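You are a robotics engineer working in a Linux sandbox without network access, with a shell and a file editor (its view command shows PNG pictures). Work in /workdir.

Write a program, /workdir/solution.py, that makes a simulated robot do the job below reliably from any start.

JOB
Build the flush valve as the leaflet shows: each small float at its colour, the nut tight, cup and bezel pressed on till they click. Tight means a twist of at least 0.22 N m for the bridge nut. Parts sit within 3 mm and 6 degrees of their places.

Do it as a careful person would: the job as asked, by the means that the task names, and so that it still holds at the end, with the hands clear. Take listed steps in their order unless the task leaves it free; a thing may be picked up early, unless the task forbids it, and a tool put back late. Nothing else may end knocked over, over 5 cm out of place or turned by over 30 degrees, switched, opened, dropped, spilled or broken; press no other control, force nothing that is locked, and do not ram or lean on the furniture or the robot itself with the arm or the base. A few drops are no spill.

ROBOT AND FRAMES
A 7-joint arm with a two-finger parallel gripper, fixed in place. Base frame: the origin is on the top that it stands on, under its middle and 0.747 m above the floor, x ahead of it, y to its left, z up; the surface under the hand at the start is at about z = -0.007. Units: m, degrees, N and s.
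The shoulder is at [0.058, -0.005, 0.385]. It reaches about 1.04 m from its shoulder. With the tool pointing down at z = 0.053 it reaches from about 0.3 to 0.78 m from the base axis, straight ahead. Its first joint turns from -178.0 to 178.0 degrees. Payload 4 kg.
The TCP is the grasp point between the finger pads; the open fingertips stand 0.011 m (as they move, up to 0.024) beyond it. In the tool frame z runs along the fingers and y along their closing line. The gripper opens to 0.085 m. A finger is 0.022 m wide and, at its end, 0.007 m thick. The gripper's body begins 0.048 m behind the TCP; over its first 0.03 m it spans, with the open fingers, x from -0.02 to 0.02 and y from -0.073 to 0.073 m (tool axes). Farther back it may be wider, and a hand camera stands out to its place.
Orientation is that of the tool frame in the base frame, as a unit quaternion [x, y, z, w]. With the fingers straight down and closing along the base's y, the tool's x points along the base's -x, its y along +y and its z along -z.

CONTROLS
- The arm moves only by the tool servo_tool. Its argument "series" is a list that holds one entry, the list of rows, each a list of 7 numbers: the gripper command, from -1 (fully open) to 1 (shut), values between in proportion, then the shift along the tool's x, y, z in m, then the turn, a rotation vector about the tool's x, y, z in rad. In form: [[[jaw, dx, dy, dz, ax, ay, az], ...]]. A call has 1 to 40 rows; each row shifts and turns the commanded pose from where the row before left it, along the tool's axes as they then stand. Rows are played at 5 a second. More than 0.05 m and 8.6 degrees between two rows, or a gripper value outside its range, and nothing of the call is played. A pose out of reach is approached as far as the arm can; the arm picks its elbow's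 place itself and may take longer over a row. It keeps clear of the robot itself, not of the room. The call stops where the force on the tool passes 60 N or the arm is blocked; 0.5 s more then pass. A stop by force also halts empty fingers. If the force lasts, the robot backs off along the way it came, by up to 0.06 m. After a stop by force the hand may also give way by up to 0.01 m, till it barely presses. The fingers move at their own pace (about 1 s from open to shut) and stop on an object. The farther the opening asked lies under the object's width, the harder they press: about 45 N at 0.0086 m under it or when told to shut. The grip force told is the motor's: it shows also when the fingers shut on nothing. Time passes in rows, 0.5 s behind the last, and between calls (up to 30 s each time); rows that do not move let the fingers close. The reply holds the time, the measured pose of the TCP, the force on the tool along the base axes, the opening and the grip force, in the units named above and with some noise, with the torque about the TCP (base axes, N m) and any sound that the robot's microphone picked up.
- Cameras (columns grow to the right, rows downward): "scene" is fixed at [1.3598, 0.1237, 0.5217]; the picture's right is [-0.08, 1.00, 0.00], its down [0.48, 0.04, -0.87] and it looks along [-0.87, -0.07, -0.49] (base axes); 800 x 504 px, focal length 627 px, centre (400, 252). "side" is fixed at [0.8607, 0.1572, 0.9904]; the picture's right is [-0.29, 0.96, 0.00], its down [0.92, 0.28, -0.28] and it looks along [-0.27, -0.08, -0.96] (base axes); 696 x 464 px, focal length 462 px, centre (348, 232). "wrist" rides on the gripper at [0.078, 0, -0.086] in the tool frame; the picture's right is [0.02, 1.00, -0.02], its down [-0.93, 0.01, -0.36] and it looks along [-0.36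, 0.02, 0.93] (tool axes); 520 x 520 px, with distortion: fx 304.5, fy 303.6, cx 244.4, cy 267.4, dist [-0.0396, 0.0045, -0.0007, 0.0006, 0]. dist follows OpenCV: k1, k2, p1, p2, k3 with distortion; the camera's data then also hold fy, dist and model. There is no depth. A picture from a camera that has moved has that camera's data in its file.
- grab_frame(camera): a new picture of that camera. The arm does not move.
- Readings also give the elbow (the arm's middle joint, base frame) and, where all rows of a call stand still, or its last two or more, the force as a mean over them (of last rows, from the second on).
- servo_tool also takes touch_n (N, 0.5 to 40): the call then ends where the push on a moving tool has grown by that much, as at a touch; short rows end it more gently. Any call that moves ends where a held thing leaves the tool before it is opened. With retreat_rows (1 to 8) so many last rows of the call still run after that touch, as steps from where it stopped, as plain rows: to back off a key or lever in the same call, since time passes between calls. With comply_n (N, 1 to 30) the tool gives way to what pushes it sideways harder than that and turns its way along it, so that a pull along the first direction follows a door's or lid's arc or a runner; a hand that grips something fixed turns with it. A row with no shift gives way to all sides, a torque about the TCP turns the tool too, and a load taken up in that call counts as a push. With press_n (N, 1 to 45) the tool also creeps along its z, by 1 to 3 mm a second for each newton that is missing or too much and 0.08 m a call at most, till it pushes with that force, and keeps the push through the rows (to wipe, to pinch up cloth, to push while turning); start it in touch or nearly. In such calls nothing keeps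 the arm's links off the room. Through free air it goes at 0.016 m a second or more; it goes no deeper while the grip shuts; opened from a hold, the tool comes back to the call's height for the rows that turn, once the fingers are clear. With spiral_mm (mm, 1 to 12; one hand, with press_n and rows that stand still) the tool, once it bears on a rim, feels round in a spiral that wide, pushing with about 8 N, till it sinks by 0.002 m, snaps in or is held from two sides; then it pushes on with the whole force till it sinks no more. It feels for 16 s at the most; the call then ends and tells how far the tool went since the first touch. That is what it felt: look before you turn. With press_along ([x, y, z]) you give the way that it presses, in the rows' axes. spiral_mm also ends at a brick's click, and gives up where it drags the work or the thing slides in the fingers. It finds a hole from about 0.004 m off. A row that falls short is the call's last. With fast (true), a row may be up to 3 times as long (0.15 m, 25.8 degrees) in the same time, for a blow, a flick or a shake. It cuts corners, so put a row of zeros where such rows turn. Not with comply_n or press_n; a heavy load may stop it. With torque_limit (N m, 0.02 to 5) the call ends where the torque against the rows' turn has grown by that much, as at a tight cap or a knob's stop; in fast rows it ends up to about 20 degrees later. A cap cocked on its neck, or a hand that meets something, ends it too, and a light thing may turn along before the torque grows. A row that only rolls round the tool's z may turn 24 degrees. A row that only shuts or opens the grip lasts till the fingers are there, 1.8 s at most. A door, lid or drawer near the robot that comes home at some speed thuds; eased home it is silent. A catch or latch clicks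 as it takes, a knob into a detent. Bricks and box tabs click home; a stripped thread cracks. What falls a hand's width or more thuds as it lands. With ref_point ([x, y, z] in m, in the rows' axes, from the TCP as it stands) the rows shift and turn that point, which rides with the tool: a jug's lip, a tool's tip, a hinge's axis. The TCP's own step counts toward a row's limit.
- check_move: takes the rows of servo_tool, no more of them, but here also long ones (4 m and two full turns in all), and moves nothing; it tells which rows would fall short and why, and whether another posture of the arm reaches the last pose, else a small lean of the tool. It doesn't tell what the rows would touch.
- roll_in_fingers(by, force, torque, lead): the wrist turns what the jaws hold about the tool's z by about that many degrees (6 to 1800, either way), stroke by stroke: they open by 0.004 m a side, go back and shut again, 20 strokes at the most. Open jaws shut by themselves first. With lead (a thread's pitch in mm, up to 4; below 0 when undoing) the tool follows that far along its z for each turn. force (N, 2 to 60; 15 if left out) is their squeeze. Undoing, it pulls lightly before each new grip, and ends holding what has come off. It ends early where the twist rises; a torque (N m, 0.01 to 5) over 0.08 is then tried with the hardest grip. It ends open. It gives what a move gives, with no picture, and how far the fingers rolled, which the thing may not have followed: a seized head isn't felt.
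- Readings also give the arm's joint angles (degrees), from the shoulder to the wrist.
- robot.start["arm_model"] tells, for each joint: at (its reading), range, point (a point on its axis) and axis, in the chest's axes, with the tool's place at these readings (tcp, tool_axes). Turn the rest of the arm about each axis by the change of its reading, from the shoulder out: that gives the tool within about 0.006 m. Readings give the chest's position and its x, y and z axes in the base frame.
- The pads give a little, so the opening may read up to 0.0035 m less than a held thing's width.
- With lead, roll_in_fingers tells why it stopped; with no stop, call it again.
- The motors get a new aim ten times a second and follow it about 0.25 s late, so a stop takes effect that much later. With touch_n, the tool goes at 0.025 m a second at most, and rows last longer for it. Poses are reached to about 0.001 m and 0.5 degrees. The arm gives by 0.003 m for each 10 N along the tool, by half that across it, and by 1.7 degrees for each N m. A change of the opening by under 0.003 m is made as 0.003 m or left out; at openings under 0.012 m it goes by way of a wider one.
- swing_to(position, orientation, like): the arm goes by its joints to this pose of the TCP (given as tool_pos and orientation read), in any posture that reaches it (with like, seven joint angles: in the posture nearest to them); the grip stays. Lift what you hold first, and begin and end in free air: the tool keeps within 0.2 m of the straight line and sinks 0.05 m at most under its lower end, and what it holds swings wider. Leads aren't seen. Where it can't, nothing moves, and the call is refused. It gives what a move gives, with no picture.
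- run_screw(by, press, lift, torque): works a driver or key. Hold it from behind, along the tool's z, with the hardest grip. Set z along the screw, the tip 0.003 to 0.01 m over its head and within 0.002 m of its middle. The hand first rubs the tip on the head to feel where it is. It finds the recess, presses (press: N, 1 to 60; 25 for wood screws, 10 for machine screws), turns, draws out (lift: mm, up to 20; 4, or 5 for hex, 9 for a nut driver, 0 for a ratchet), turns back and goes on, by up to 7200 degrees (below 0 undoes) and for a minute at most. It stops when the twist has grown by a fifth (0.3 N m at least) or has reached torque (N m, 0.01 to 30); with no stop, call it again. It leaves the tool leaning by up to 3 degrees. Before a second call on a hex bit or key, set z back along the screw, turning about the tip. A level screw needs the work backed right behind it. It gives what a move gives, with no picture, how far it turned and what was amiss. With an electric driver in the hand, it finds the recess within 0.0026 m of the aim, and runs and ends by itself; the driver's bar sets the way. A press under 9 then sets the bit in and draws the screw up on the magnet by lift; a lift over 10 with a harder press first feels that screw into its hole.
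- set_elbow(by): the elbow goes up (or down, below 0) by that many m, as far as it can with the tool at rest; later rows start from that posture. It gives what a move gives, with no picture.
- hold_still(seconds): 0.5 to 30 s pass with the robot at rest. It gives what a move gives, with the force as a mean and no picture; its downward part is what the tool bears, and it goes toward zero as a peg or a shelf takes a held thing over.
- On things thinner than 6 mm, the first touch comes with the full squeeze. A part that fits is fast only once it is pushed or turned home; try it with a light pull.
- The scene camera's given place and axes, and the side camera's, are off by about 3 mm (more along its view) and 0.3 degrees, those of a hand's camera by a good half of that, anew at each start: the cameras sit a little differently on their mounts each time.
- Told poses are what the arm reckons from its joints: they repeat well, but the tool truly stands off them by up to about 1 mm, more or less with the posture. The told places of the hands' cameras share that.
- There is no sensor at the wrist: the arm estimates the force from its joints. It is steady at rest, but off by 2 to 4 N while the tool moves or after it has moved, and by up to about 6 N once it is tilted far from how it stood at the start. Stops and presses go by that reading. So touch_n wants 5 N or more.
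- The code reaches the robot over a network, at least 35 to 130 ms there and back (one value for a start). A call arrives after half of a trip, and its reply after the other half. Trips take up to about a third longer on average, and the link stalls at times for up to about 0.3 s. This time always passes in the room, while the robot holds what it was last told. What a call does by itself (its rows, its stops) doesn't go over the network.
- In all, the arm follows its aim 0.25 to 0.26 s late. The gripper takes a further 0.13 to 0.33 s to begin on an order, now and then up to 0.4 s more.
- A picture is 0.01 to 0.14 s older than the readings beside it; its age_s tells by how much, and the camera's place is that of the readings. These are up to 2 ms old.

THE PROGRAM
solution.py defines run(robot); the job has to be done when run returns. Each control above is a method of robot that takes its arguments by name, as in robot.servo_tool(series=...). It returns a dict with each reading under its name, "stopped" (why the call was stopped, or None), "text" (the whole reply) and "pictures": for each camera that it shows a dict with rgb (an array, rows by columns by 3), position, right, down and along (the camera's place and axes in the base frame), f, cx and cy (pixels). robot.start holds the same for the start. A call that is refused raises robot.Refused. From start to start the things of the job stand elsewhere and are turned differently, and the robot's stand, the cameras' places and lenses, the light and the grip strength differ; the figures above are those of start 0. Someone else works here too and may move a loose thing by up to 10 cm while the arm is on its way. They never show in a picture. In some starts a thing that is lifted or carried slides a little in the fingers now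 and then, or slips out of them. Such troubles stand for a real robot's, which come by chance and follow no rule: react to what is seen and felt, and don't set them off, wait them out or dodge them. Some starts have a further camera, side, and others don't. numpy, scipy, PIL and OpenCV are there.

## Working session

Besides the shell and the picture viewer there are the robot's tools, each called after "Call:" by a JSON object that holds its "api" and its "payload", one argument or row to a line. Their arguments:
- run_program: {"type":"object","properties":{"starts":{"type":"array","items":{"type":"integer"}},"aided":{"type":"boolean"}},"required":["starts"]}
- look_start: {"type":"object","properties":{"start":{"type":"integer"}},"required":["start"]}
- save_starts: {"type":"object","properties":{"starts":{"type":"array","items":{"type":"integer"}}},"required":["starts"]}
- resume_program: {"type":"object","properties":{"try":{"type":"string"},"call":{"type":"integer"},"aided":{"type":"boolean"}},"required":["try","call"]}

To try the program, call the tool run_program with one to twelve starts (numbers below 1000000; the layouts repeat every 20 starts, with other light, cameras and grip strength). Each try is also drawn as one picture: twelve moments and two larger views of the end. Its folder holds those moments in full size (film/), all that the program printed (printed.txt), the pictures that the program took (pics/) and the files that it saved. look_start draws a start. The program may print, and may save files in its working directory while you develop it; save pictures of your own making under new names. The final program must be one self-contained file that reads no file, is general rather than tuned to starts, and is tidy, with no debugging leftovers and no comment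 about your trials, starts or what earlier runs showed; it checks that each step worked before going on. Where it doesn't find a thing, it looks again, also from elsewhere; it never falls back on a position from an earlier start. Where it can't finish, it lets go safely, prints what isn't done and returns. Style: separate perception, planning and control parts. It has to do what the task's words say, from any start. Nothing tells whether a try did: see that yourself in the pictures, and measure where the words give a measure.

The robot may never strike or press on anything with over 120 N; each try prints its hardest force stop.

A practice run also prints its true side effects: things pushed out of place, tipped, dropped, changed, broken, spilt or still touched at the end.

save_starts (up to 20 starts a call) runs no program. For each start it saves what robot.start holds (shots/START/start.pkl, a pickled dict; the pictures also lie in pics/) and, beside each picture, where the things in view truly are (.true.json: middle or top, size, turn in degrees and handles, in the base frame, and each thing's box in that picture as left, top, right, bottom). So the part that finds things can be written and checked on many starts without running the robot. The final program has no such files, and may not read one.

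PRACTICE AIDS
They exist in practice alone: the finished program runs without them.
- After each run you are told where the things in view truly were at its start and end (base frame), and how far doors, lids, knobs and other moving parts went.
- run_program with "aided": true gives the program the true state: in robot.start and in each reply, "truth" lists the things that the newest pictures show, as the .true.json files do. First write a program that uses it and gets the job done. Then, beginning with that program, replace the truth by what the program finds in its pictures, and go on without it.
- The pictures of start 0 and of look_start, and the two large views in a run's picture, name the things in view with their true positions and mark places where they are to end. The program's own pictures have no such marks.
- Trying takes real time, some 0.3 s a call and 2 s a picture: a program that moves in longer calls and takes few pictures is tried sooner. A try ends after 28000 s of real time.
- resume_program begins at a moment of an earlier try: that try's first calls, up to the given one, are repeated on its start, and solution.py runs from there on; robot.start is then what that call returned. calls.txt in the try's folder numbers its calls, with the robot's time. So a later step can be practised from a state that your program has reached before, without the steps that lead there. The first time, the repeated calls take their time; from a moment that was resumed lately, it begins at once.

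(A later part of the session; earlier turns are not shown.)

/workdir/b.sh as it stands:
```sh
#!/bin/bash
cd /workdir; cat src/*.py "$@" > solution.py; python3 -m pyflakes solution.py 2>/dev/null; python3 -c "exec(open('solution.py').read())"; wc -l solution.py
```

```bash
cd /workdir && ./b.sh && cmp solution.py cand_059.py && echo same && grep -nE "open\(|pickle|truth|TRUTH|debug|trial|earlier|start [0-9]|print\(" solution.py; sed -n '1,/^class Solid/p' src/10_shapes.py; cat src/20_camera.py src/24_mount.py src/30_kinematics.py
```

```text
2313 solution.py
same
2070:                print(f"{part.name}: {failure}; trying again")
2306:        print("The flush valve is built.")
2308:        print(f"Stopped: {failure}. Not done: {', '.join(part.name for part in to_do)}.")


# ======================================================================================================
# Models
# ======================================================================================================

class Shape:
    """A union of upright tubes and of boxes, given in millimetres at the kit's nominal size.

    tubes: (x, y, bore radius, outer radius, bottom, top) and boxes: (x0, x1, y0, y1, z0, z1); a seventh
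    number rounds the top edge. circles: (x, y, z, radius) and lines: (start, end) are further edges.
    """

    def __init__(self, tubes=(), boxes=(), circles=(), lines=()):
        tubes, boxes = (np.array([(*row, 0)[:7] for row in rows], float).reshape(-1, 7) * MM for rows in (tubes, boxes))
        self.tubes, self.boxes = tubes[:, :6], boxes[:, :6].reshape(-1, 3, 2)
        rings = [(*circle, 0) for circle in np.array(circles, float).reshape(-1, 4) * MM]
        self.columns = np.array([*self.tubes, *((x, y, 0, r, z, z) for x, y, z, r, _ in rings)]).reshape(-1, 6)
        for x, y, bore, outer, bottom, top, rounding in tubes:
            rings += [(x, y, top, outer, rounding), (x, y, bottom, outer, 0)]
            rings += [(x, y, z, bore, 0) for z in (top, bottom) if bore > 0]
        self.rings = [ring for ring in rings if rings.count(ring) == 1]
        self.lines = [(start, end, 0) for start, end in np.array(lines, float).reshape(-1, 2, 3) * MM]
        for x0, x1, y0, y1, z0, z1, rounding in boxes:
            corners = [(x0, y0), (x1, y0), (x1, y1), (x0, y1)]
            for a, b in zip(corners, corners[1:] + corners[:1]):
                self.lines += [(np.array([*a, z1]), np.array([*b, z1]), rounding),
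                               (np.array([*a, z0]), np.array([*b, z0]), 0)]
        self.height = max([*self.columns[:, 5], *self.boxes[:, 2, 1]], default=0.0)
        self.radius = max([*self.tubes[:, 3], *np.hypot(self.boxes[:, 0, 1], self.boxes[:, 1, 1])], default=0.0)
        spans = [[(x - r, x + r), (y - r, y + r), (bottom, top)] for x, y, _, r, bottom, top in self.columns]
        self.corners = np.array([corner for span in (*self.boxes, *spans) for corner in product(*span)])

    def outline(self, eye):
        """Points on the edges that show from `eye`, their tangents and the number of the edge of each."""
        edges = []
        for x, y, z, r, rounding in self.rings:
            angles = np.linspace(0, 2 * np.pi, int(np.clip(r / MM * 5, 20, 72)), endpoint=False)
            cos, sin, zero = np.cos(angles), np.sin(angles), 0 * angles
            edges.append((np.stack([x + r * cos, y + r * sin, z + zero], 1), np.stack([-sin, cos, zero], 1), rounding))
        lines = list(self.lines)
        for x, y, _, r, bottom, top in self.tubes:
            away = level_distance(eye, (x, y))
            for side in (-1, 1) if away > 1.2 * r else ():
                angle = bearing(eye[:2] - (x, y)) + side * np.arccos(r / away)
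                foot = np.array([x + r * np.cos(angle), y + r * np.sin(angle), 0])
                lines.append((foot + bottom * UP, foot + top * UP, 0))
        for start, end, rounding in lines:
            count = int(np.clip(np.linalg.norm(end - start) / (1.5 * MM), 3, 36))
            share = (np.arange(count)[:, None] + 1) / (count + 1)
            edges.append((start + share * (end - start), np.tile(unit(end - start), (count, 1)), rounding))
        points, tangents = np.vstack([edge[0] for edge in edges]), np.vstack([edge[1] for edge in edges])
        numbers = np.repeat(np.arange(len(edges)), [len(edge[0]) for edge in edges])
        rounding = np.array([edge[2] for edge in edges])[numbers]
        seen = ~self.hides(points, eye, -0.15 * MM) & ~self.hides(points + unit(eye - points) * MM, eye, -0.01 * MM)
        # A rounded edge shows only on the far side, where the line of sight grazes it.
        outward, grazed = np.cross(tangents, UP), unit(np.cross(tangents, eye - points))
        seen &= (rounding == 0) | (grazed[:, 2] > 0)
        points = points + rounding[:, None] * (grazed - outward - UP)
        return points[seen], tangents[seen], numbers[seen]

    def core(self):
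        """Points within the material; wherever they show in a picture, it has the shape's colour."""
        angles = np.linspace(0, 2 * np.pi, 16, endpoint=False)
        ring = np.c_[np.cos(angles), np.sin(angles), 0 * angles]
        return np.vstack([(x, y, top - MM) + ring * (bore + outer) / 2 for x, y, bore, outer, _, top in self.tubes]
                         + [box[:, 1] * (0.8 * ring + UP) for box in self.boxes])

    def hides(self, points, eye, grow):
        """Whether the shape, grown by a margin, lies between each point and the eye."""
        rays = eye - points
        rays = np.where(np.abs(rays) < 1e-9, 1e-9, rays)
        hidden = np.zeros(len(points), bool)
        for x, y, bore, outer, bottom, top in self.tubes:
            spans = (np.array([bottom - grow, top + grow]) - points[:, 2:]) / rays[:, 2:]
            first, last = np.maximum(spans.min(1), 0), np.minimum(spans.max(1), 1)
            start, slope = points[:, :2] - (x, y), rays[:, :2]
            nearest = np.clip(-(start * slope).sum(1) / (slope * slope).sum(1), first, last)
            near, a, b = (np.linalg.norm(start + slope * t[:, None], axis=1) for t in (nearest, first, last))
            hidden |= (first < last) & (near < outer + grow) & ((np.maximum(a, b) > bore - grow) | (bore == 0))
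        for box in self.boxes:
            spans = (box + (-grow, grow) - points[:, :, None]) / rays[:, :, None]
            hidden |= np.maximum(spans.min(2).max(1), 0) < np.minimum(spans.max(2).min(1), 1)
        return hidden

    def distance(self, points):
        """Distance of points from the shape with its bores filled; below zero inside."""
        px, py, pz = along = np.ascontiguousarray(points.T)
        overs = [np.array([np.sqrt((px - x) ** 2 + (py - y) ** 2) - outer, np.maximum(bottom - pz, pz - top)])
                 for x, y, _, outer, bottom, top in self.columns]
        overs += [np.maximum(box[:, :1] - along, along - box[:, 1:]) for box in self.boxes]
        return np.min([np.sqrt((np.maximum(over, 0) ** 2).sum(0)) + np.minimum(over.max(0), 0) for over in overs], 0)


@dataclass
class Solid:


# ======================================================================================================
# Perception
# ======================================================================================================

class Picture:
    """One image with the camera that took it; `axes` holds right, down and along as rows."""

    def __init__(self, data):
        self.rgb = np.asarray(data["rgb"], np.uint8)
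        self.eye = np.array(data["position"], float)
        self.axes = np.array([data["right"], data["down"], data["along"]], float)
        self.focal = np.array([data["f"], data.get("fy", data["f"])], float)
        self.centre = np.array([data["cx"], data["cy"]], float) - PIXEL_SHIFT
        self.lens = np.array(data.get("dist", np.zeros(5)), float)
        self.size = np.array(self.rgb.shape[1::-1])
        self.hand = self.held = None
        self.smooth = cv2.GaussianBlur(self.rgb.astype(np.float32), (0, 0), 0.7)

    def project(self, points):
        """Pixels of base-frame points; those behind or far beside the camera land outside the image."""
        local = (points - self.eye) @ self.axes.T
        depth = np.maximum(local[..., 2], 1e-4)
        x, y = local[..., 0] / depth, local[..., 1] / depth
        k1, k2, p1, p2, k3 = self.lens
        xc, yc = np.clip(x, -2, 2), np.clip(y, -2, 2)
        r2 = np.minimum(x * x + y * y, 2.2)
        gain = 1 + r2 * (k1 + r2 * (k2 + r2 * k3))
        u = x * gain + 2 * p1 * xc * yc + p2 * (r2 + 2 * xc * xc)
        v = y * gain + 2 * p2 * xc * yc + p1 * (r2 + 2 * yc * yc)
        return np.clip(np.stack([u, v], -1), -20, 20) * self.focal + self.centre

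    def rays(self, pixels):
        """Base-frame directions of the lines of sight through pixels."""
        matrix = np.array([[self.focal[0], 0, self.centre[0]], [0, self.focal[1], self.centre[1]], [0, 0, 1]])
        flat = cv2.undistortPoints(np.asarray(pixels, float).reshape(-1, 1, 2), matrix, self.lens)[:, 0]
        return np.c_[flat, np.ones(len(flat))] @ self.axes

    def inside(self, pixels, border=3):
        return ((pixels >= border) & (pixels <= self.size - 1 - border)).all(-1)

    def shows(self, points, solids=(), border=3):
        """Which points lie in the image with neither the hand nor one of the solids before them."""
        seen = self.inside(self.project(points), border)
        for solid in filter(None, [self.hand, self.held, *solids]):
            if seen.any():
                seen[seen] = ~solid.hides(points[seen], self.eye)
        return seen

    @cached_property
    def clear(self):
        """An image that is 1 where neither the hand nor the picture's border is near, and 0 elsewhere."""
        pixels = np.stack(np.meshgrid(*(np.arange(1.5, size, 4) for size in self.size)), -1)
        seen = self.shows(self.eye + 0.5 * self.rays(pixels)).reshape(pixels.shape[:2])
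        return cv2.erode(cv2.resize(seen.astype(np.float32), tuple(self.size)), np.ones((5, 5)))

    def colours(self, pixels):
        return sample(self.smooth, pixels)

    def contrast(self, pixels, normals):
        """Size of the colour step across each pixel along its normal, with the step along the edge taken off."""
        across = self.colours(pixels + normals) - self.colours(pixels - normals)
        tangents = normals[..., ::-1] * (1, -1)
        along = self.colours(pixels + tangents) - self.colours(pixels - tangents)
        return np.maximum(np.linalg.norm(across, axis=-1) - 1.5 * np.linalg.norm(along, axis=-1), 0)


def sample(image, pixels):
    """Bilinear lookup for any array of pixels."""
    flat = np.asarray(pixels, np.float32).reshape(-1, 2)
    grid = np.zeros((len(flat) // 1024 + 1, 1024, 2), np.float32)
    grid.reshape(-1, 2)[:len(flat)] = flat
    values = cv2.remap(image, grid, None, cv2.INTER_LINEAR, borderMode=cv2.BORDER_REPLICATE)
    return values.reshape(-1, *image.shape[2:])[:len(flat)].reshape(*np.shape(pixels)[:-1], *image.shape[2:])


def mean_pose(poses):
    spots, rots = zip(*poses)
    return np.mean(spots, 0), Rotation.from_matrix(np.array(rots)).mean().as_matrix()


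class CameraMount:
    """Where the hand's camera truly sits on the tool: `eye`, and `axes` as rows.

    `told` and `seen` gather its place as the robot tells it, and as its view of the open finger pads gives it.
    """

    def __init__(self, data, arm):
        self.blank, self.told, self.seen = Picture(data), [], []
        self.tool_pose(self.blank, arm)
        self.eye, self.axes = self.told[0]

    def tool_pose(self, picture, arm):
        """Where the tool was for a picture, by the arm's reading and the camera's together."""
        self.told.append((arm.rot.T @ (picture.eye - arm.pos), picture.axes @ arm.rot))
        eye, axes = mean_pose(self.told)
        rot = picture.axes.T @ axes
        return mean_pose([(arm.pos, arm.rot), (picture.eye - rot @ eye, rot)])

    def measure_by_pads(self, data, opening):
        """Takes in a picture with the fingers fully open."""
        picture = Picture(data)
        picture.eye, picture.axes = mean_pose(self.told)
        pads = Solid(pad_outline(opening), np.zeros(3))
        sideways = grid(4 * MM, 0.4 * MM, *picture.axes[:2])
        shifts = np.vstack([sideways + picture.axes[2] * depth for depth in np.arange(-8.4, 8.5, 0.7) * MM])
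        pads = pads.moved(shifts[edge_scores(pads, picture, shifts).argmax()])
        fit = fit_edges(lambda values, _: pads.moved(values[:3], values[3:]), [3 * MM] * 3 + [0.2 * DEG] * 3,
                        [picture], reaches=(2, 1.5, 1.5))
        if fit.support > 0.75:
            pads = pads.moved(fit.values[:3], fit.values[3:])
            self.seen.append((pads.to_local(picture.eye), picture.axes @ pads.rot))
            self.eye, self.axes = mean_pose(self.seen)

    def turn_view(self, spin):
        """Allows for all things showing turned about the TCP by a small rotation vector (tool frame)."""
        self.eye, self.axes = self.eye @ turn(spin), self.axes @ turn(spin)

    def picture(self, data, arm):
        """The picture with its camera corrected, and with the hand that covers part of it."""
        picture, hand = Picture(data), Shape(boxes=finger_boxes(arm.opening) + [PALM_BOX])
        return self.carry(picture, Solid(hand, *self.tool_pose(picture, arm)))

    def carry(self, picture, hand):
        picture.eye, picture.axes, picture.hand = hand.to_base(self.eye), self.axes @ hand.rot.T, hand
        return picture

    def would_show(self, points, hand):
        """Which points a picture from that place of the hand would show clear of the fingers and of its border."""
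        return self.carry(copy.copy(self.blank), hand).shows(points, border=15)


# ======================================================================================================
# Planning
# ======================================================================================================

def tool_frame(heading, tilt=0.0):
    """Fingers down with the camera toward the heading; a tilt leans the fingertips that way too."""
    return turn(UP * heading) @ turn((0, -tilt, 0)) @ np.diag([1.0, -1.0, -1.0])


def heading_of(rot):
    return bearing(np.cross(UP, rot[:, 1]))


class Kinematics:
    """The arm's joints, for many postures at once."""

    def __init__(self, start):
        model = start["arm_model"]
        chest, frame = np.array(start["chest position"]), np.array(start["chest axes"])
        self.limits = np.radians(model["range"])
        self.points, self.axes = chest + np.array(model["point"]) @ frame, unit(np.array(model["axis"]) @ frame)
        self.tcp = chest + np.array(model["tcp"]) @ frame
        self.tool = turn(turn_vector((np.array(model["tool_axes"]) @ frame).T))
        self.tcp, self.tool, self.points, self.axes = (a[0] for a in self.forward(-np.radians([model["at"]])))
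        self.upper_arm, self.forearm = np.diff(self.points[[1, 3, 5], 2])
        self.wrist = self.tool.T @ (self.points[5] - self.tcp)

    def forward(self, joints):
        """TCP, tool axes, and each joint's point and axis."""
        rot, shift = np.tile(np.eye(3), (len(joints), 1, 1)), np.zeros((len(joints), 3))
        points, axes = [], []
        for point, axis, angles in zip(self.points, self.axes, np.transpose(joints)):
            points.append(rot @ point + shift)
            axes.append(rot @ axis)
            rot = rot @ turns_about(axis, angles)
            shift = points[-1] - rot @ point
        return rot @ self.tcp + shift, rot @ self.tool, np.stack(points, 1), np.stack(axes, 1)

    def follow(self, joints, pos, rot, rounds=8):
        """The postures that the smallest joint motions lead to at the given poses, and which of them get there."""
        for _ in range(rounds):
            tcp, tool, points, axes = self.forward(joints)
            miss = np.c_[pos - tcp, 0.3 * turn_vector(rot @ tool.transpose(0, 2, 1))]
            if np.abs(miss).max() < 0.3 * MM:
                break
            slopes = np.concatenate([np.cross(axes, tcp[:, None] - points), 0.3 * axes], 2)
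            pull = np.linalg.solve(slopes.transpose(0, 2, 1) @ slopes + 1e-4 * np.eye(6), miss[..., None])
            step = (slopes @ pull)[..., 0]
            joints = joints + step / np.maximum(1, np.abs(step).max(1, keepdims=True) / 0.4)
        return joints, np.abs(miss).max(1) < MM

    def trace(self, joints, runs):
        """For each run of poses, the postures that the arm goes through, and whether it keeps to them."""
        now, history, kept = np.tile(joints, (len(runs), 1)), [], np.ones(len(runs), bool)
        for k in range(max((len(spots) for spots, _ in runs), default=0)):
            pos, rot = (np.array([run[i][min(k, len(run[i]) - 1)] for run in runs]) for i in (0, 1))
            now, arrived = self.follow(now, pos, rot)
            history.append(now)
            kept &= arrived
        return [(np.array(history)[:, i], kept[i]) for i in range(len(runs))]

    def can_follow(self, joints, run):
        (postures, kept), = self.trace(joints, [run])
        return kept and self.slack(postures).min() > 0

    def postures(self, pos, rot):
        """Elbow-up postures for N poses: 2N rows, with the wrist bent one way and then the other."""
        span = pos + rot @ self.wrist - self.points[1]
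        a, b = self.upper_arm, self.forearm
        length = np.clip(np.linalg.norm(span, axis=1), a - b + 0.01, a + b - 0.002)
        joints = np.zeros((len(pos), 7))
        joints[:, 0] = np.arctan2(span[:, 1], span[:, 0])
        joints[:, 1] = (np.arctan2(np.hypot(span[:, 0], span[:, 1]), span[:, 2])
                        - np.arccos((a * a + length ** 2 - b * b) / (2 * a * length)))
        joints[:, 3] = np.pi - np.arccos((a * a + b * b - length ** 2) / (2 * a * b))
        basis = np.stack([np.cross(self.axes[5], self.axes[4]), self.axes[5], self.axes[4]], 1)
        rest = basis.T @ self.tool @ self.forward(joints)[1].transpose(0, 2, 1) @ rot @ self.tool.T @ basis
        roll, bend = np.arctan2(rest[:, 1, 2], rest[:, 0, 2]), np.arccos(np.clip(rest[:, 2, 2], -1, 1))
        spin = np.arctan2(rest[:, 1, 0] - rest[:, 0, 1], rest[:, 0, 0] + rest[:, 1, 1]) - roll
        joints[:, 4:] = np.c_[roll, bend, spin * np.sign(self.axes[4] @ self.axes[6])]
        flipped = joints * (1, 1, 1, 1, 1, -1, 1) + (0, 0, 0, 0, np.pi, 0, np.pi)
        return self.follow(wrap(np.r_[joints, flipped]), np.r_[pos, pos], np.r_[rot, rot], 5)

    def slack(self, joints):
        """How far each posture is from its nearest joint limit, or from a straight elbow."""
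        room = np.minimum(joints - self.limits[:, 0], self.limits[:, 1] - joints)
        room[:, [4, 6]] = room[:, [4, 6]] / 3 - 2 * DEG
        return np.minimum(room.min(1), (joints[:, 3] - 16 * DEG) / 2)

    def best_slack(self, pos, rot):
        joints, arrived = self.postures(pos, rot)
        return np.where(arrived, self.slack(joints), -1).reshape(2, -1).max(0)

    def forearm_points(self, joints):
        points = self.forward(joints)[2]
        share = np.linspace(0, 1, 7)[:, None]
        return points[:, None, 3] + share * (points[:, None, 5] - points[:, None, 3])
```

```bash
cd /workdir && cmp solution.py cand_059.py && echo same && wc solution.py && cat /tmp/chk.py && ls
```

```text
same
  2313  14355 117920 solution.py
import numpy as np
# body, yaw, then seal piston main long half short full bridge ring centre nut cup bezel (true end places)
D={410:([454,333,86],-139,[[454,332,39],[453,332,59],[454,333,93],[493,367,56],[492,367,94],[415,299,42],[415,299,67],[454,333,130],[453,333,190],[453,332,194],[454,333,142],[454,333,176],[454,333,187]]),
411:([628,19,76],115,[[627,19,32],[628,19,51],[627,20,83],[648,-25,48],[648,-25,84],[608,62,36],[607,63,59],[628,18,117],[627,18,174],[627,19,178],[628,19,128],[628,19,160],[628,19,171]]),
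412:([562,-6,76],42,[[562,-6,34],[562,-6,52],[561,-7,83],[527,-37,49],[526,-37,84],[597,25,37],[597,26,59],[562,-6,116],[561,-5,171],[561,-6,175],[562,-6,127],[562,-6,158],[562,-6,168]]),
413:([539,-44,80],83,[[539,-44,33],[539,-44,53],[540,-44,87],[533,-95,50],[533,-95,88],[545,8,37],[545,8,62],[538,-44,124],[539,-45,184],[538,-45,188],[539,-44,135],[539,-44,170],[539,-44,181]]),
414:([632,-25,79],146,[[632,-25,35],[632,-24,54],[631,-25,86],[672,-52,51],[672,-52,87],[592,2,38],[592,2,62],[632,-25,120],[632,-25,176],[633,-25,180],[632,-25,131],[632,-25,163],[632,-25,173]]),
415:([475,409,83],3,[[476,409,35],[475,408,56],[475,408,90],[424,406,52],[423,407,91],[527,411,39],[528,411,64],[476,409,127],[475,408,188],[474,408,192],[475,409,139],[475,409,173],[475,409,185]]),
416:([518,374,81],-128,[[518,374,34],[518,374,54],[518,375,89],[550,415,51],[550,415,90],[486,333,37],[486,334,63],[518,374,126],[518,374,187],[518,374,192],[518,374,138],[518,374,173],[518,374,184]]),
417:([559,48,81],111,[[559,48,36],[560,48,55],[559,48,87],[576,3,52],[577,3,88],[542,93,40],[542,93,63],[560,49,122],[559,47,179],[560,47,183],[559,48,133],[559,48,165],[559,48,176]]),
418:([507,56,70],101,[[507,55,28],[508,56,46],[507,57,77],[516,11,43],[516,11,78],[499,102,31],[498,102,54],[508,56,110],[507,56,164],[507,55,168],[507,56,120],[507,56,151],[507,56,161]]),
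419:([390,286,71],9,[[389,285,28],[389,286,47],[389,286,77],[343,278,44],[344,278,78],[436,294,32],[435,294,54],[389,286,111],[390,285,165],[390,285,169],[390,286,121],[390,286,152],[390,286,162]])}
Z=np.array([38.2,57.8,90.7,54.8,91.7,41.6,65.7,126.5,184.5,188.5,137.6,171,182])-84; X=np.array([0,0,0,50,50,50,50,0,0,0,0,0,0])
for k,(b,yaw,P) in D.items():
    d=np.array(P)-b; s=d[:,2]@Z/(Z@Z); u=np.array([np.cos(np.radians(yaw)),np.sin(np.radians(yaw))])
    xy=d[:,:2]-np.outer(np.sign(d[:,:2]@u)*X*s,u)
    print(k,'scale %.3f'%s,'worst dz %.1f mm'%np.abs(d[:,2]-s*Z).max(),'worst xy %.1f mm'%np.linalg.norm(xy,axis=1).max())
b.sh
c1.py
c2.py
c3.py
c4.py
c5.py
c6.py
cache
cand_044.py
cand_059.py
d1.py
d2.py
d3.py
d4.py
d5.py
data.py
dbg.py
dv.py
e1.py
e2.py
e3.py
e4.py
e5.py
e6.py
ed.py
fd.py
fe.py
fe.sh
fe0.txt
fe1.txt
fe2.txt
fs.py
fv.py
g1.py
g2.py
g3.py
g4.py
g5.py
g6.py
g7.py
h0.py
h1.py
h2.py
hl.py
hook_36.py.txt
hv.py
k1.py
k10.py
k2.py
k3.py
k4.py
k5.py
k6.py
k7.py
k8.py
k9.py
l1.py
l2.py
l3.py
lg.sh
lint.py
log.txt
m1.py
m1.txt
m1s.sh
m2.py
m3.py
m3.txt
mont.py
mp.py
new
op.py
p1.py
p2.py
pics
pp.py
pv.py
py.sh
r1.py
r2.py
rs.py
runs
shots
sm.sh
solution.py
src
src_bak_039
src_bak_045
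src_bak_050
src_bak_059
start0
tl.py
truthplace.py
v
xbez.py
xcollect.py
xdrop.py
xdrop2.py
xflip.py
xhold.py
xhook.py
xlib.py
xn.py
xs.py
xt.py
z1.py
zoom.py
```

Call:
{"api": "run_program", "payload": {
  "starts": [420,421,422,423,424,425,426,427,428,429]
}}

```text
start 420: the program ran to its end; ended at 934 s after 471 calls; force stops 0; side effects: none; picture: runs/061_start420/film.png
truly, at the start (base frame, m): flush valve body middle [0.599, 0.032, 0.074], turned -130.0 degrees; valve seal middle [0.857, -0.123, 0.003], turned 142.0 degrees; valve piston middle [0.277, 0.209, 0.009], turned -69.0 degrees; main float middle [0.789, -0.04, 0.016], turned 149.0 degrees; long float stop middle [0.426, 0.266, 0.019], turned 138.0 degrees; half flush float middle [0.659, -0.186, 0.01], turned -45.0 degrees; short float stop middle [0.721, -0.121, 0.006], turned 167.0 degrees; full flush float middle [0.736, -0.255, 0.01], turned 147.0 degrees; valve bridge middle [0.276, 0.108, 0.001], turned -37.0 degrees; ring button middle [0.413, 0.193, 0.009], turned 120.0 degrees; centre button middle [0.722, -0.16, 0.013], turned -21.0 degrees; bridge nut middle [0.358, 0.118, 0.003], turned -59.0 degrees; button cup middle [0.789, -0.177, 0.011], turned 69.0 degrees; button bezel middle [0.339, 0.291, 0.004], turned -25.0 degrees; flush valve leaflet middle [0.408, -0.29, 0.125], turned 145.0 degrees
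truly, at the end (base frame, m): flush valve body middle [0.599, 0.032, 0.074], turned -130.0 degrees; valve seal middle [0.599, 0.032, 0.03], turned 69.0 degrees; valve piston middle [0.599, 0.032, 0.049], turned -80.0 degrees; main float middle [0.599, 0.031, 0.081], turned -176.0 degrees; long float stop middle [0.631, 0.069, 0.046], turned -24.0 degrees; half flush float middle [0.631, 0.069, 0.082], turned 50.0 degrees; short float stop middle [0.568, -0.005, 0.033], turned -69.0 degrees; full flush float middle [0.568, -0.005, 0.056], turned -148.0 degrees; valve bridge middle [0.6, 0.033, 0.115], turned 49.0 degrees; ring button middle [0.599, 0.031, 0.172], turned 5.0 degrees; centre button middle [0.599, 0.03, 0.176], turned 29.0 degrees; bridge nut middle [0.599, 0.032, 0.126], turned 161.0 degrees; button cup middle [0.599, 0.032, 0.158], turned 58.0 degrees; button bezel middle [0.599, 0.032, 0.169], turned -19.0 degrees; flush valve leaflet middle [0.408, -0.29, 0.125], turned 145.0 degrees
The flush valve is built.

start 421: the program ran to its end; ended at 974 s after 490 calls; force stops 0; side effects: none; picture: runs/061_start421/film.png
truly, at the start (base frame, m): flush valve body middle [0.519, -0.114, 0.077], turned -86.0 degrees; valve seal middle [0.841, -0.283, 0.009], turned 129.0 degrees; valve piston middle [0.754, -0.216, 0.015], turned -155.0 degrees; main float middle [0.344, 0.15, 0.022], turned 180.0 degrees; long float stop middle [0.513, 0.128, 0.024], turned 69.0 degrees; half flush float middle [0.683, -0.377, 0.016], turned 127.0 degrees; short float stop middle [0.693, -0.218, 0.012], turned -29.0 degrees; full flush float middle [0.611, -0.321, 0.016], turned 121.0 degrees; valve bridge middle [0.292, 0.029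, 0.007], turned -56.0 degrees; ring button middle [0.445, 0.057, 0.015], turned 107.0 degrees; centre button middle [0.685, -0.269, 0.019], turned -165.0 degrees; bridge nut middle [0.367, 0.064, 0.009], turned -109.0 degrees; button cup middle [0.755, -0.353, 0.017], turned -2.0 degrees; button bezel middle [0.419, 0.208, 0.01], turned -131.0 degrees; button tray middle [0.383, 0.109, 0.005], turned 121.0 degrees
truly, at the end (base frame, m): flush valve body middle [0.519, -0.114, 0.077], turned -86.0 degrees; valve seal middle [0.518, -0.113, 0.034], turned 178.0 degrees; valve piston middle [0.519, -0.114, 0.053], turned 140.0 degrees; main float middle [0.519, -0.113, 0.083], turned 140.0 degrees; long float stop middle [0.515, -0.068, 0.05], turned -57.0 degrees; half flush float middle [0.515, -0.068, 0.084], turned 69.0 degrees; short float stop middle [0.522, -0.161, 0.038], turned 95.0 degrees; full flush float middle [0.523, -0.161, 0.06], turned -134.0 degrees; valve bridge middle [0.519, -0.113, 0.116], turned -86.0 degrees; ring button middle [0.518, -0.114, 0.171], turned -153.0 degrees; centre button middle [0.519, -0.114, 0.174], turned -100.0 degrees; bridge nut middle [0.519, -0.114, 0.127], turned -42.0 degrees; button cup middle [0.519, -0.114, 0.158], turned 62.0 degrees; button bezel middle [0.519, -0.114, 0.168], turned 169.0 degrees; flush valve leaflet middle [0.372, -0.338, 0.131], turned 122.0 degrees
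The flush valve is built.

start 422: the program ran to its end; ended at 954 s after 472 calls; force stops 0; side effects: none; picture: runs/061_start422/film.png
truly, at the start (base frame, m): flush valve body middle [0.524, 0.109, 0.086], turned 11.0 degrees; valve seal middle [0.815, -0.041, 0.009], turned 149.0 degrees; valve piston middle [0.742, 0.0, 0.016], turned -156.0 degrees; main float middle [0.765, -0.102, 0.023], turned -89.0 degrees; long float stop middle [0.713, -0.089, 0.026], turned -81.0 degrees; half flush float middle [0.654, -0.146, 0.017], turned -52.0 degrees; short float stop middle [0.656, -0.032, 0.013], turned 159.0 degrees; full flush float middle [0.713, -0.16, 0.017], turned 150.0 degrees; valve bridge middle [0.286, 0.228, 0.007], turned -51.0 degrees; ring button middle [0.435, 0.237, 0.016], turned -131.0 degrees; centre button middle [0.463, 0.292, 0.02], turned 100.0 degrees; bridge nut middle [0.362, 0.221, 0.01], turned 12.0 degrees; button cup middle [0.312, 0.303, 0.018], turned 137.0 degrees; button bezel middle [0.404, 0.356, 0.01], turned 4.0 degrees; button tray middle [0.366, 0.275, 0.004], turned 134.0 degrees
truly, at the end (base frame, m): flush valve body middle [0.524, 0.109, 0.086], turned 11.0 degrees; valve seal middle [0.524, 0.109, 0.038], turned 158.0 degrees; valve piston middle [0.524, 0.109, 0.059], turned -55.0 degrees; main float middle [0.524, 0.108, 0.093], turned -19.0 degrees; long float stop middle [0.474, 0.098, 0.055], turned -85.0 degrees; half flush float middle [0.474, 0.099, 0.094], turned -90.0 degrees; short float stop middle [0.575, 0.119, 0.042], turned -117.0 degrees; full flush float middle [0.575, 0.119, 0.067], turned -169.0 degrees; valve bridge middle [0.524, 0.108, 0.13],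 turned -168.0 degrees; ring button middle [0.526, 0.11, 0.191], turned -165.0 degrees; centre button middle [0.526, 0.109, 0.195], turned 83.0 degrees; bridge nut middle [0.524, 0.109, 0.142], turned 140.0 degrees; button cup middle [0.524, 0.109, 0.177], turned 73.0 degrees; button bezel middle [0.524, 0.109, 0.188], turned -75.0 degrees; flush valve leaflet middle [0.325, -0.126, 0.131], turned 140.0 degrees
The flush valve is built.

start 423: the program ran to its end; ended at 993 s after 482 calls; force stops 0; side effects: none; picture: runs/061_start423/film.png
truly, at the start (base frame, m): flush valve body middle [0.4, 0.458, 0.085], turned 97.0 degrees; valve seal middle [0.645, 0.591, 0.01], turned -176.0 degrees; valve piston middle [0.567, 0.573, 0.016], turned 63.0 degrees; main float middle [0.669, 0.493, 0.023], turned -37.0 degrees; long float stop middle [0.076, 0.566, 0.026], turned -124.0 degrees; half flush float middle [0.576, 0.398, 0.017], turned -72.0 degrees; short float stop middle [0.519, 0.481, 0.013], turned -49.0 degrees; full flush float middle [0.65, 0.427, 0.017], turned 122.0 degrees; valve bridge middle [0.128, 0.37, 0.008], turned -159.0 degrees; ring button middle [0.099, 0.514, 0.016], turned 45.0 degrees; centre button middle [0.58, 0.465, 0.02], turned 178.0 degrees; bridge nut middle [0.133, 0.456, 0.01], turned -18.0 degrees; button cup middle [0.066, 0.409, 0.018], turned -89.0 degrees; button bezel middle [0.011, 0.485, 0.011], turned 155.0 degrees; flush valve leaflet middle [0.4, 0.159, 0.132], turned 177.0 degrees; float tray middle [0.6, 0.498, 0.005], turned -176.0 degrees
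truly, at the end (base frame, m): flush valve body middle [0.399, 0.458, 0.085], turned 97.0 degrees; valve seal middle [0.4, 0.457, 0.038], turned -94.0 degrees; valve piston middle [0.399, 0.458, 0.058], turned 106.0 degrees; main float middle [0.4, 0.458, 0.092], turned 16.0 degrees; long float stop middle [0.406, 0.408, 0.055], turned -146.0 degrees; half flush float middle [0.406, 0.407, 0.093], turned -35.0 degrees; short float stop middle [0.393, 0.509, 0.042], turned 45.0 degrees; full flush float middle [0.393, 0.508, 0.066], turned -168.0 degrees; valve bridge middle [0.399, 0.458, 0.128], turned -83.0 degrees; ring button middle [0.4, 0.458, 0.188], turned 6.0 degrees; centre button middle [0.4, 0.458, 0.192], turned -147.0 degrees; bridge nut middle [0.399, 0.458, 0.14], turned 161.0 degrees; button cup middle [0.399, 0.458, 0.174], turned 173.0 degrees; button bezel middle [0.399, 0.458, 0.184], turned 102.0 degrees; flush valve leaflet middle [0.4, 0.159, 0.132], turned 177.0 degrees
truly, parts that move: clothes peg jaw turns from 0 (shut) to 21 (open) degrees: -0 at the start, -0 to -0 on the way, -0 at the end; welcome box left front ear turns from 90 (shut) to 0 (open) degrees: -0 at the start, -0 to -0 on the way, -0 at the end
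button bezel: the valve is no longer where it was; trying again
The flush valve is built.

start 424: the program ran to its end; ended at 990 s after 490 calls; force stops 0; side effects: none; picture: runs/061_start424/film.png
truly, at the start (base frame, m): flush valve body middle [0.504, 0.08, 0.08], turned 78.0 degrees; valve seal middle [0.794, -0.049, 0.009], turned 147.0 degrees; valve piston middle [0.726, 0.013, 0.015], turned 174.0 degrees; main float middle [0.262, 0.245, 0.022], turned 121.0 degrees; long float stop middle [0.664, -0.098, 0.025], turned -112.0 degrees; half flush float middle [0.596, -0.147, 0.016], turned 36.0 degrees; short float stop middle [0.66, -0.023, 0.012], turned 111.0 degrees; full flush float middle [0.667, -0.198, 0.016], turned -73.0 degrees; valve bridge middle [0.254, 0.172, 0.007], turned -44.0 degrees; ring button middle [0.372, 0.257, 0.015], turned -176.0 degrees; centre button middle [0.383, 0.309, 0.019], turned 26.0 degrees; bridge nut middle [0.311, 0.209, 0.009], turned 92.0 degrees; button cup middle [0.747, -0.102, 0.017], turned 23.0 degrees; button bezel middle [0.322, 0.32, 0.01], turned -130.0 degrees; float tray middle [0.704, -0.099, 0.004], turned 147.0 degrees; flush valve leaflet middle [0.343, -0.183, 0.131], turned 145.0 degrees
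truly, at the end (base frame, m): flush valve body middle [0.504, 0.08, 0.08], turned 78.0 degrees; valve seal middle [0.504, 0.081, 0.036], turned 161.0 degrees; valve piston middle [0.505, 0.081, 0.055], turned -179.0 degrees; main float middle [0.504, 0.08, 0.087], turned 63.0 degrees; long float stop middle [0.494, 0.032, 0.052], turned -34.0 degrees; half flush float middle [0.494, 0.033, 0.088], turned 174.0 degrees; short float stop middle [0.515, 0.129, 0.039], turned 69.0 degrees; full flush float middle [0.515, 0.128, 0.063], turned 124.0 degrees; valve bridge middle [0.505, 0.08, 0.122], turned -102.0 degrees; ring button middle [0.504, 0.08, 0.179], turned 33.0 degrees; centre button middle [0.503, 0.08, 0.183], turned 95.0 degrees; bridge nut middle [0.504, 0.08, 0.133], turned 168.0 degrees; button cup middle [0.504, 0.08, 0.166], turned -4.0 degrees; button bezel middle [0.504, 0.08, 0.176], turned 83.0 degrees; flush valve leaflet middle [0.343, -0.183, 0.131], turned 145.0 degrees; float tray middle [0.704, -0.099, 0.004], turned 147.0 degrees
valve piston: it is no longer where it was; trying again
The flush valve is built.

start 425: the program ran to its end; ended at 1166 s after 537 calls; force stops 0; side effects: none; picture: runs/061_start425/film.png
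truly, at the start (base frame, m): flush valve body middle [0.564, -0.108, 0.072], turned -13.0 degrees; valve seal middle [0.84, -0.308, 0.004], turned 126.0 degrees; valve piston middle [0.771, -0.352, 0.01], turned 150.0 degrees; main float middle [0.349, 0.103, 0.017], turned 162.0 degrees; long float stop middle [0.505, 0.161, 0.02], turned 27.0 degrees; half flush float middle [0.635, -0.321, 0.011], turned 170.0 degrees; short float stop middle [0.715, -0.275, 0.008], turned 147.0 degrees; full flush float middle [0.708, -0.405, 0.011], turned -144.0 degrees; valve bridge middle [0.312, 0.041, 0.003], turned 135.0 degrees; ring button middle [0.457, 0.114, 0.01], turned -51.0 degrees; centre button middle [0.675, -0.321, 0.014], turned 39.0 degrees; bridge nut middle [0.433, 0.026, 0.005], turned 174.0 degrees; button cup middle [0.762, -0.226, 0.012], turned -49.0 degrees; button bezel middle [0.399, 0.198, 0.005], turned 110.0 degrees; flush valve leaflet middle [0.309, -0.221, 0.127], turned 132.0 degrees
truly, at the end (base frame, m): flush valve body middle [0.564, -0.108, 0.072], turned -13.0 degrees; valve seal middle [0.564, -0.109, 0.03], turned 165.0 degrees; valve piston middle [0.563, -0.108, 0.048], turned -177.0 degrees; main float middle [0.564, -0.108, 0.079], turned 44.0 degrees; long float stop middle [0.519, -0.098, 0.046], turned -46.0 degrees; half flush float middle [0.519, -0.098, 0.08], turned 157.0 degrees; short float stop middle [0.609, -0.118, 0.034], turned -78.0 degrees; full flush float middle [0.609, -0.118, 0.056], turned -124.0 degrees; valve bridge middle [0.564, -0.108, 0.112], turned 167.0 degrees; ring button middle [0.564, -0.108, 0.166], turned 175.0 degrees; centre button middle [0.564, -0.108, 0.17], turned 109.0 degrees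; bridge nut middle [0.564, -0.108, 0.122], turned 4.0 degrees; button cup middle [0.564, -0.108, 0.153], turned 14.0 degrees; button bezel middle [0.564, -0.108, 0.163], turned 83.0 degrees; flush valve leaflet middle [0.309, -0.221, 0.127], turned 132.0 degrees
valve seal: it slipped out of the fingers; trying again
The flush valve is built.

start 426: the program ran to its end; ended at 967 s after 485 calls; force stops 0; side effects: none; picture: runs/061_start426/film.png
truly, at the start (base frame, m): flush valve body middle [0.503, -0.335, 0.075], turned -131.0 degrees; valve seal middle [0.601, -0.649, 0.001], turned 89.0 degrees; valve piston middle [0.576, -0.557, 0.007], turned 116.0 degrees; main float middle [0.435, -0.003, 0.014], turned -55.0 degrees; long float stop middle [0.58, -0.124, 0.017], turned 130.0 degrees; half flush float middle [0.4, -0.529, 0.008], turned -102.0 degrees; short float stop middle [0.503, -0.519, 0.004], turned -46.0 degrees; full flush float middle [0.398, -0.632, 0.008], turned 168.0 degrees; valve bridge middle [0.36, -0.05, -0.001], turned 78.0 degrees; ring button middle [0.526, -0.108, 0.007], turned 51.0 degrees; centre button middle [0.5, -0.574, 0.011], turned 49.0 degrees; bridge nut middle [0.424, -0.106, 0.001], turned -44.0 degrees; button cup middle [0.482, -0.646, 0.009], turned -87.0 degrees; button bezel middle [0.537, -0.011, 0.002], turned -32.0 degrees; flush valve leaflet middle [0.153, -0.363, 0.123], turned 95.0 degrees; button tray middle [0.476, -0.05, -0.004], turned 83.0 degrees
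truly, at the end (base frame, m): flush valve body middle [0.503, -0.335, 0.075], turned -131.0 degrees; valve seal middle [0.504, -0.336, 0.029], turned 63.0 degrees; valve piston middle [0.503, -0.335, 0.049], turned -115.0 degrees; main float middle [0.503, -0.335, 0.082], turned 54.0 degrees; long float stop middle [0.537, -0.297, 0.046], turned 60.0 degrees; half flush float middle [0.537, -0.297, 0.083], turned -113.0 degrees; short float stop middle [0.47, -0.374, 0.033], turned 79.0 degrees; full flush float middle [0.47, -0.373, 0.057], turned -128.0 degrees; valve bridge middle [0.504, -0.336, 0.118], turned -131.0 degrees; ring button middle [0.503, -0.335, 0.178], turned 94.0 degrees; centre button middle [0.503, -0.335, 0.182], turned 28.0 degrees; bridge nut middle [0.503, -0.335, 0.13], turned -9.0 degrees; button cup middle [0.503, -0.335, 0.164], turned -70.0 degrees; button bezel middle [0.503, -0.335, 0.174], turned -103.0 degrees; flush valve leaflet middle [0.153, -0.363, 0.123], turned 95.0 degrees
The flush valve is built.

start 427: the program ran to its end; ended at 1032 s after 505 calls; force stops 0; side effects: none; picture: runs/061_start427/film.png
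truly, at the start (base frame, m): flush valve body middle [0.41, 0.316, 0.072], turned -116.0 degrees; valve seal middle [0.518, -0.009, 0.003], turned 84.0 degrees; valve piston middle [0.453, -0.003, 0.009], turned 104.0 degrees; main float middle [0.512, 0.116, 0.015], turned 36.0 degrees; long float stop middle [0.547, 0.525, 0.018], turned 164.0 degrees; half flush float middle [0.36, 0.028, 0.01], turned 132.0 degrees; short float stop middle [0.437, 0.124, 0.006], turned 113.0 degrees; full flush float middle [0.371, 0.12, 0.01], turned -8.0 degrees; valve bridge middle [0.368, 0.611, 0.001], turned -112.0 degrees; ring button middle [0.471, 0.523, 0.009], turned -145.0 degrees; centre button middle [0.405, 0.075, 0.013], turned 52.0 degrees; bridge nut middle [0.412, 0.516, 0.003], turned -106.0 degrees; button cup middle [0.454, 0.618, 0.011], turned 16.0 degrees; button bezel middle [0.54, 0.6, 0.004], turned -92.0 degrees; flush valve leaflet middle [0.176, 0.385, 0.125], turned 91.0 degrees; float tray middle [0.438, 0.053, -0.002], turned 84.0 degrees
truly, at the end (base frame, m): flush valve body middle [0.5, 0.289, 0.072], turned -120.0 degrees; valve seal middle [0.501, 0.289, 0.029], turned 114.0 degrees; valve piston middle [0.5, 0.289, 0.048], turned 105.0 degrees; main float middle [0.5, 0.288, 0.079], turned 36.0 degrees; long float stop middle [0.523, 0.33, 0.045], turned 29.0 degrees; half flush float middle [0.524, 0.33, 0.08], turned 95.0 degrees; short float stop middle [0.476, 0.248, 0.032], turned 142.0 degrees; full flush float middle [0.476, 0.247, 0.055], turned 111.0 degrees; valve bridge middle [0.5, 0.288, 0.112], turned -120.0 degrees; ring button middle [0.5, 0.289, 0.168], turned -116.0 degrees; centre button middle [0.5, 0.289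, 0.172], turned 33.0 degrees; bridge nut middle [0.5, 0.289, 0.123], turned -115.0 degrees; button cup middle [0.5, 0.289, 0.155], turned 32.0 degrees; button bezel middle [0.5, 0.289, 0.165], turned -76.0 degrees; float tray middle [0.438, 0.053, -0.002], turned 84.0 degrees
valve seal: the valve is no longer where it was; trying again
valve bridge: it is no longer where it was; trying again
The flush valve is built.

start 428: the program ran to its end; ended at 1070 s after 517 calls; force stops 0; side effects: none; picture: runs/061_start428/film.png
truly, at the start (base frame, m): flush valve body middle [0.488, -0.003, 0.075], turned -145.0 degrees; valve seal middle [0.76, -0.152, 0.001], turned 124.0 degrees; valve piston middle [0.718, -0.06, 0.007], turned -127.0 degrees; main float middle [0.262, 0.259, 0.014], turned 61.0 degrees; long float stop middle [0.406, 0.306, 0.017], turned 40.0 degrees; half flush float middle [0.554, -0.195, 0.008], turned -9.0 degrees; short float stop middle [0.64, -0.098, 0.004], turned 3.0 degrees; full flush float middle [0.621, -0.245, 0.008], turned 136.0 degrees; valve bridge middle [0.293, 0.154, -0.001], turned -34.0 degrees; ring button middle [0.404, 0.261, 0.007], turned -1.0 degrees; centre button middle [0.639, -0.15, 0.011], turned -151.0 degrees; bridge nut middle [0.359, 0.2, 0.001], turned 114.0 degrees; button cup middle [0.66, -0.195, 0.009], turned 4.0 degrees; button bezel middle [0.351, 0.321, 0.002], turned -44.0 degrees; button tray middle [0.335, 0.237, -0.004], turned 148.0 degrees
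truly, at the end (base frame, m): flush valve body middle [0.488, -0.003, 0.075], turned -145.0 degrees; valve seal middle [0.488, -0.003, 0.029], turned 72.0 degrees; valve piston middle [0.488, -0.004, 0.049], turned 177.0 degrees; main float middle [0.488, -0.004, 0.082], turned 155.0 degrees; long float stop middle [0.53, 0.026, 0.046], turned 165.0 degrees; half flush float middle [0.53, 0.026, 0.083], turned -3.0 degrees; short float stop middle [0.446, -0.032, 0.033], turned 96.0 degrees; full flush float middle [0.447, -0.033, 0.057], turned -144.0 degrees; valve bridge middle [0.487, -0.003, 0.118], turned 36.0 degrees; ring button middle [0.488, -0.004, 0.178], turned -42.0 degrees; centre button middle [0.487, -0.004, 0.182], turned 168.0 degrees; bridge nut middle [0.488, -0.003, 0.13], turned -8.0 degrees; button cup middle [0.488, -0.003, 0.164], turned 10.0 degrees; button bezel middle [0.488, -0.003, 0.175], turned 158.0 degrees; float tray middle [0.658, -0.16, -0.004], turned 124.0 degrees; flush valve leaflet middle [0.32, -0.251, 0.123], turned 138.0 degrees
full flush float: it is no longer where it was; trying again
The flush valve is built.

start 429: the program ran to its end; ended at 1009 s after 486 calls; force stops 0; side effects: none; picture: runs/061_start429/film.png
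truly, at the start (base frame, m): flush valve body middle [0.531, 0.042, 0.077], turned 120.0 degrees; valve seal middle [0.825, -0.114, 0.003], turned 138.0 degrees; valve piston middle [0.317, 0.281, 0.01], turned 72.0 degrees; main float middle [0.747, -0.195, 0.017], turned 71.0 degrees; long float stop middle [0.47, 0.243, 0.02], turned -12.0 degrees; half flush float middle [0.645, -0.174, 0.011], turned -14.0 degrees; short float stop middle [0.698, -0.08, 0.007], turned -67.0 degrees; full flush float middle [0.707, -0.236, 0.011], turned 49.0 degrees; valve bridge middle [0.257, 0.243, 0.001], turned 101.0 degrees; ring button middle [0.409, 0.212, 0.01], turned -139.0 degrees; centre button middle [0.702, -0.162, 0.014], turned -42.0 degrees; bridge nut middle [0.341, 0.192, 0.004], turned 21.0 degrees; button cup middle [0.739, -0.064, 0.012], turned -165.0 degrees; button bezel middle [0.426, 0.329, 0.004], turned -85.0 degrees; flush valve leaflet middle [0.327, -0.16, 0.125], turned 134.0 degrees; float tray middle [0.73, -0.15, -0.002], turned 138.0 degrees
truly, at the end (base frame, m): flush valve body middle [0.531, 0.042, 0.077], turned 120.0 degrees; valve seal middle [0.53, 0.042, 0.031], turned 73.0 degrees; valve piston middle [0.53, 0.042, 0.051], turned 43.0 degrees; main float middle [0.531, 0.043, 0.084], turned 13.0 degrees; long float stop middle [0.557, -0.001, 0.048], turned 93.0 degrees; half flush float middle [0.556, -0.001, 0.085], turned 133.0 degrees; short float stop middle [0.506, 0.085, 0.035], turned -124.0 degrees; full flush float middle [0.505, 0.086, 0.059], turned -13.0 degrees; valve bridge middle [0.531, 0.042, 0.12], turned -60.0 degrees; ring button middle [0.531, 0.041, 0.179], turned 91.0 degrees; centre button middle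 [0.53, 0.041, 0.183], turned -81.0 degrees; bridge nut middle [0.531, 0.042, 0.131], turned -62.0 degrees; button cup middle [0.531, 0.042, 0.164], turned 166.0 degrees; button bezel middle [0.531, 0.042, 0.175], turned 155.0 degrees; flush valve leaflet middle [0.327, -0.16, 0.125], turned 134.0 degrees
The flush valve is built.
```

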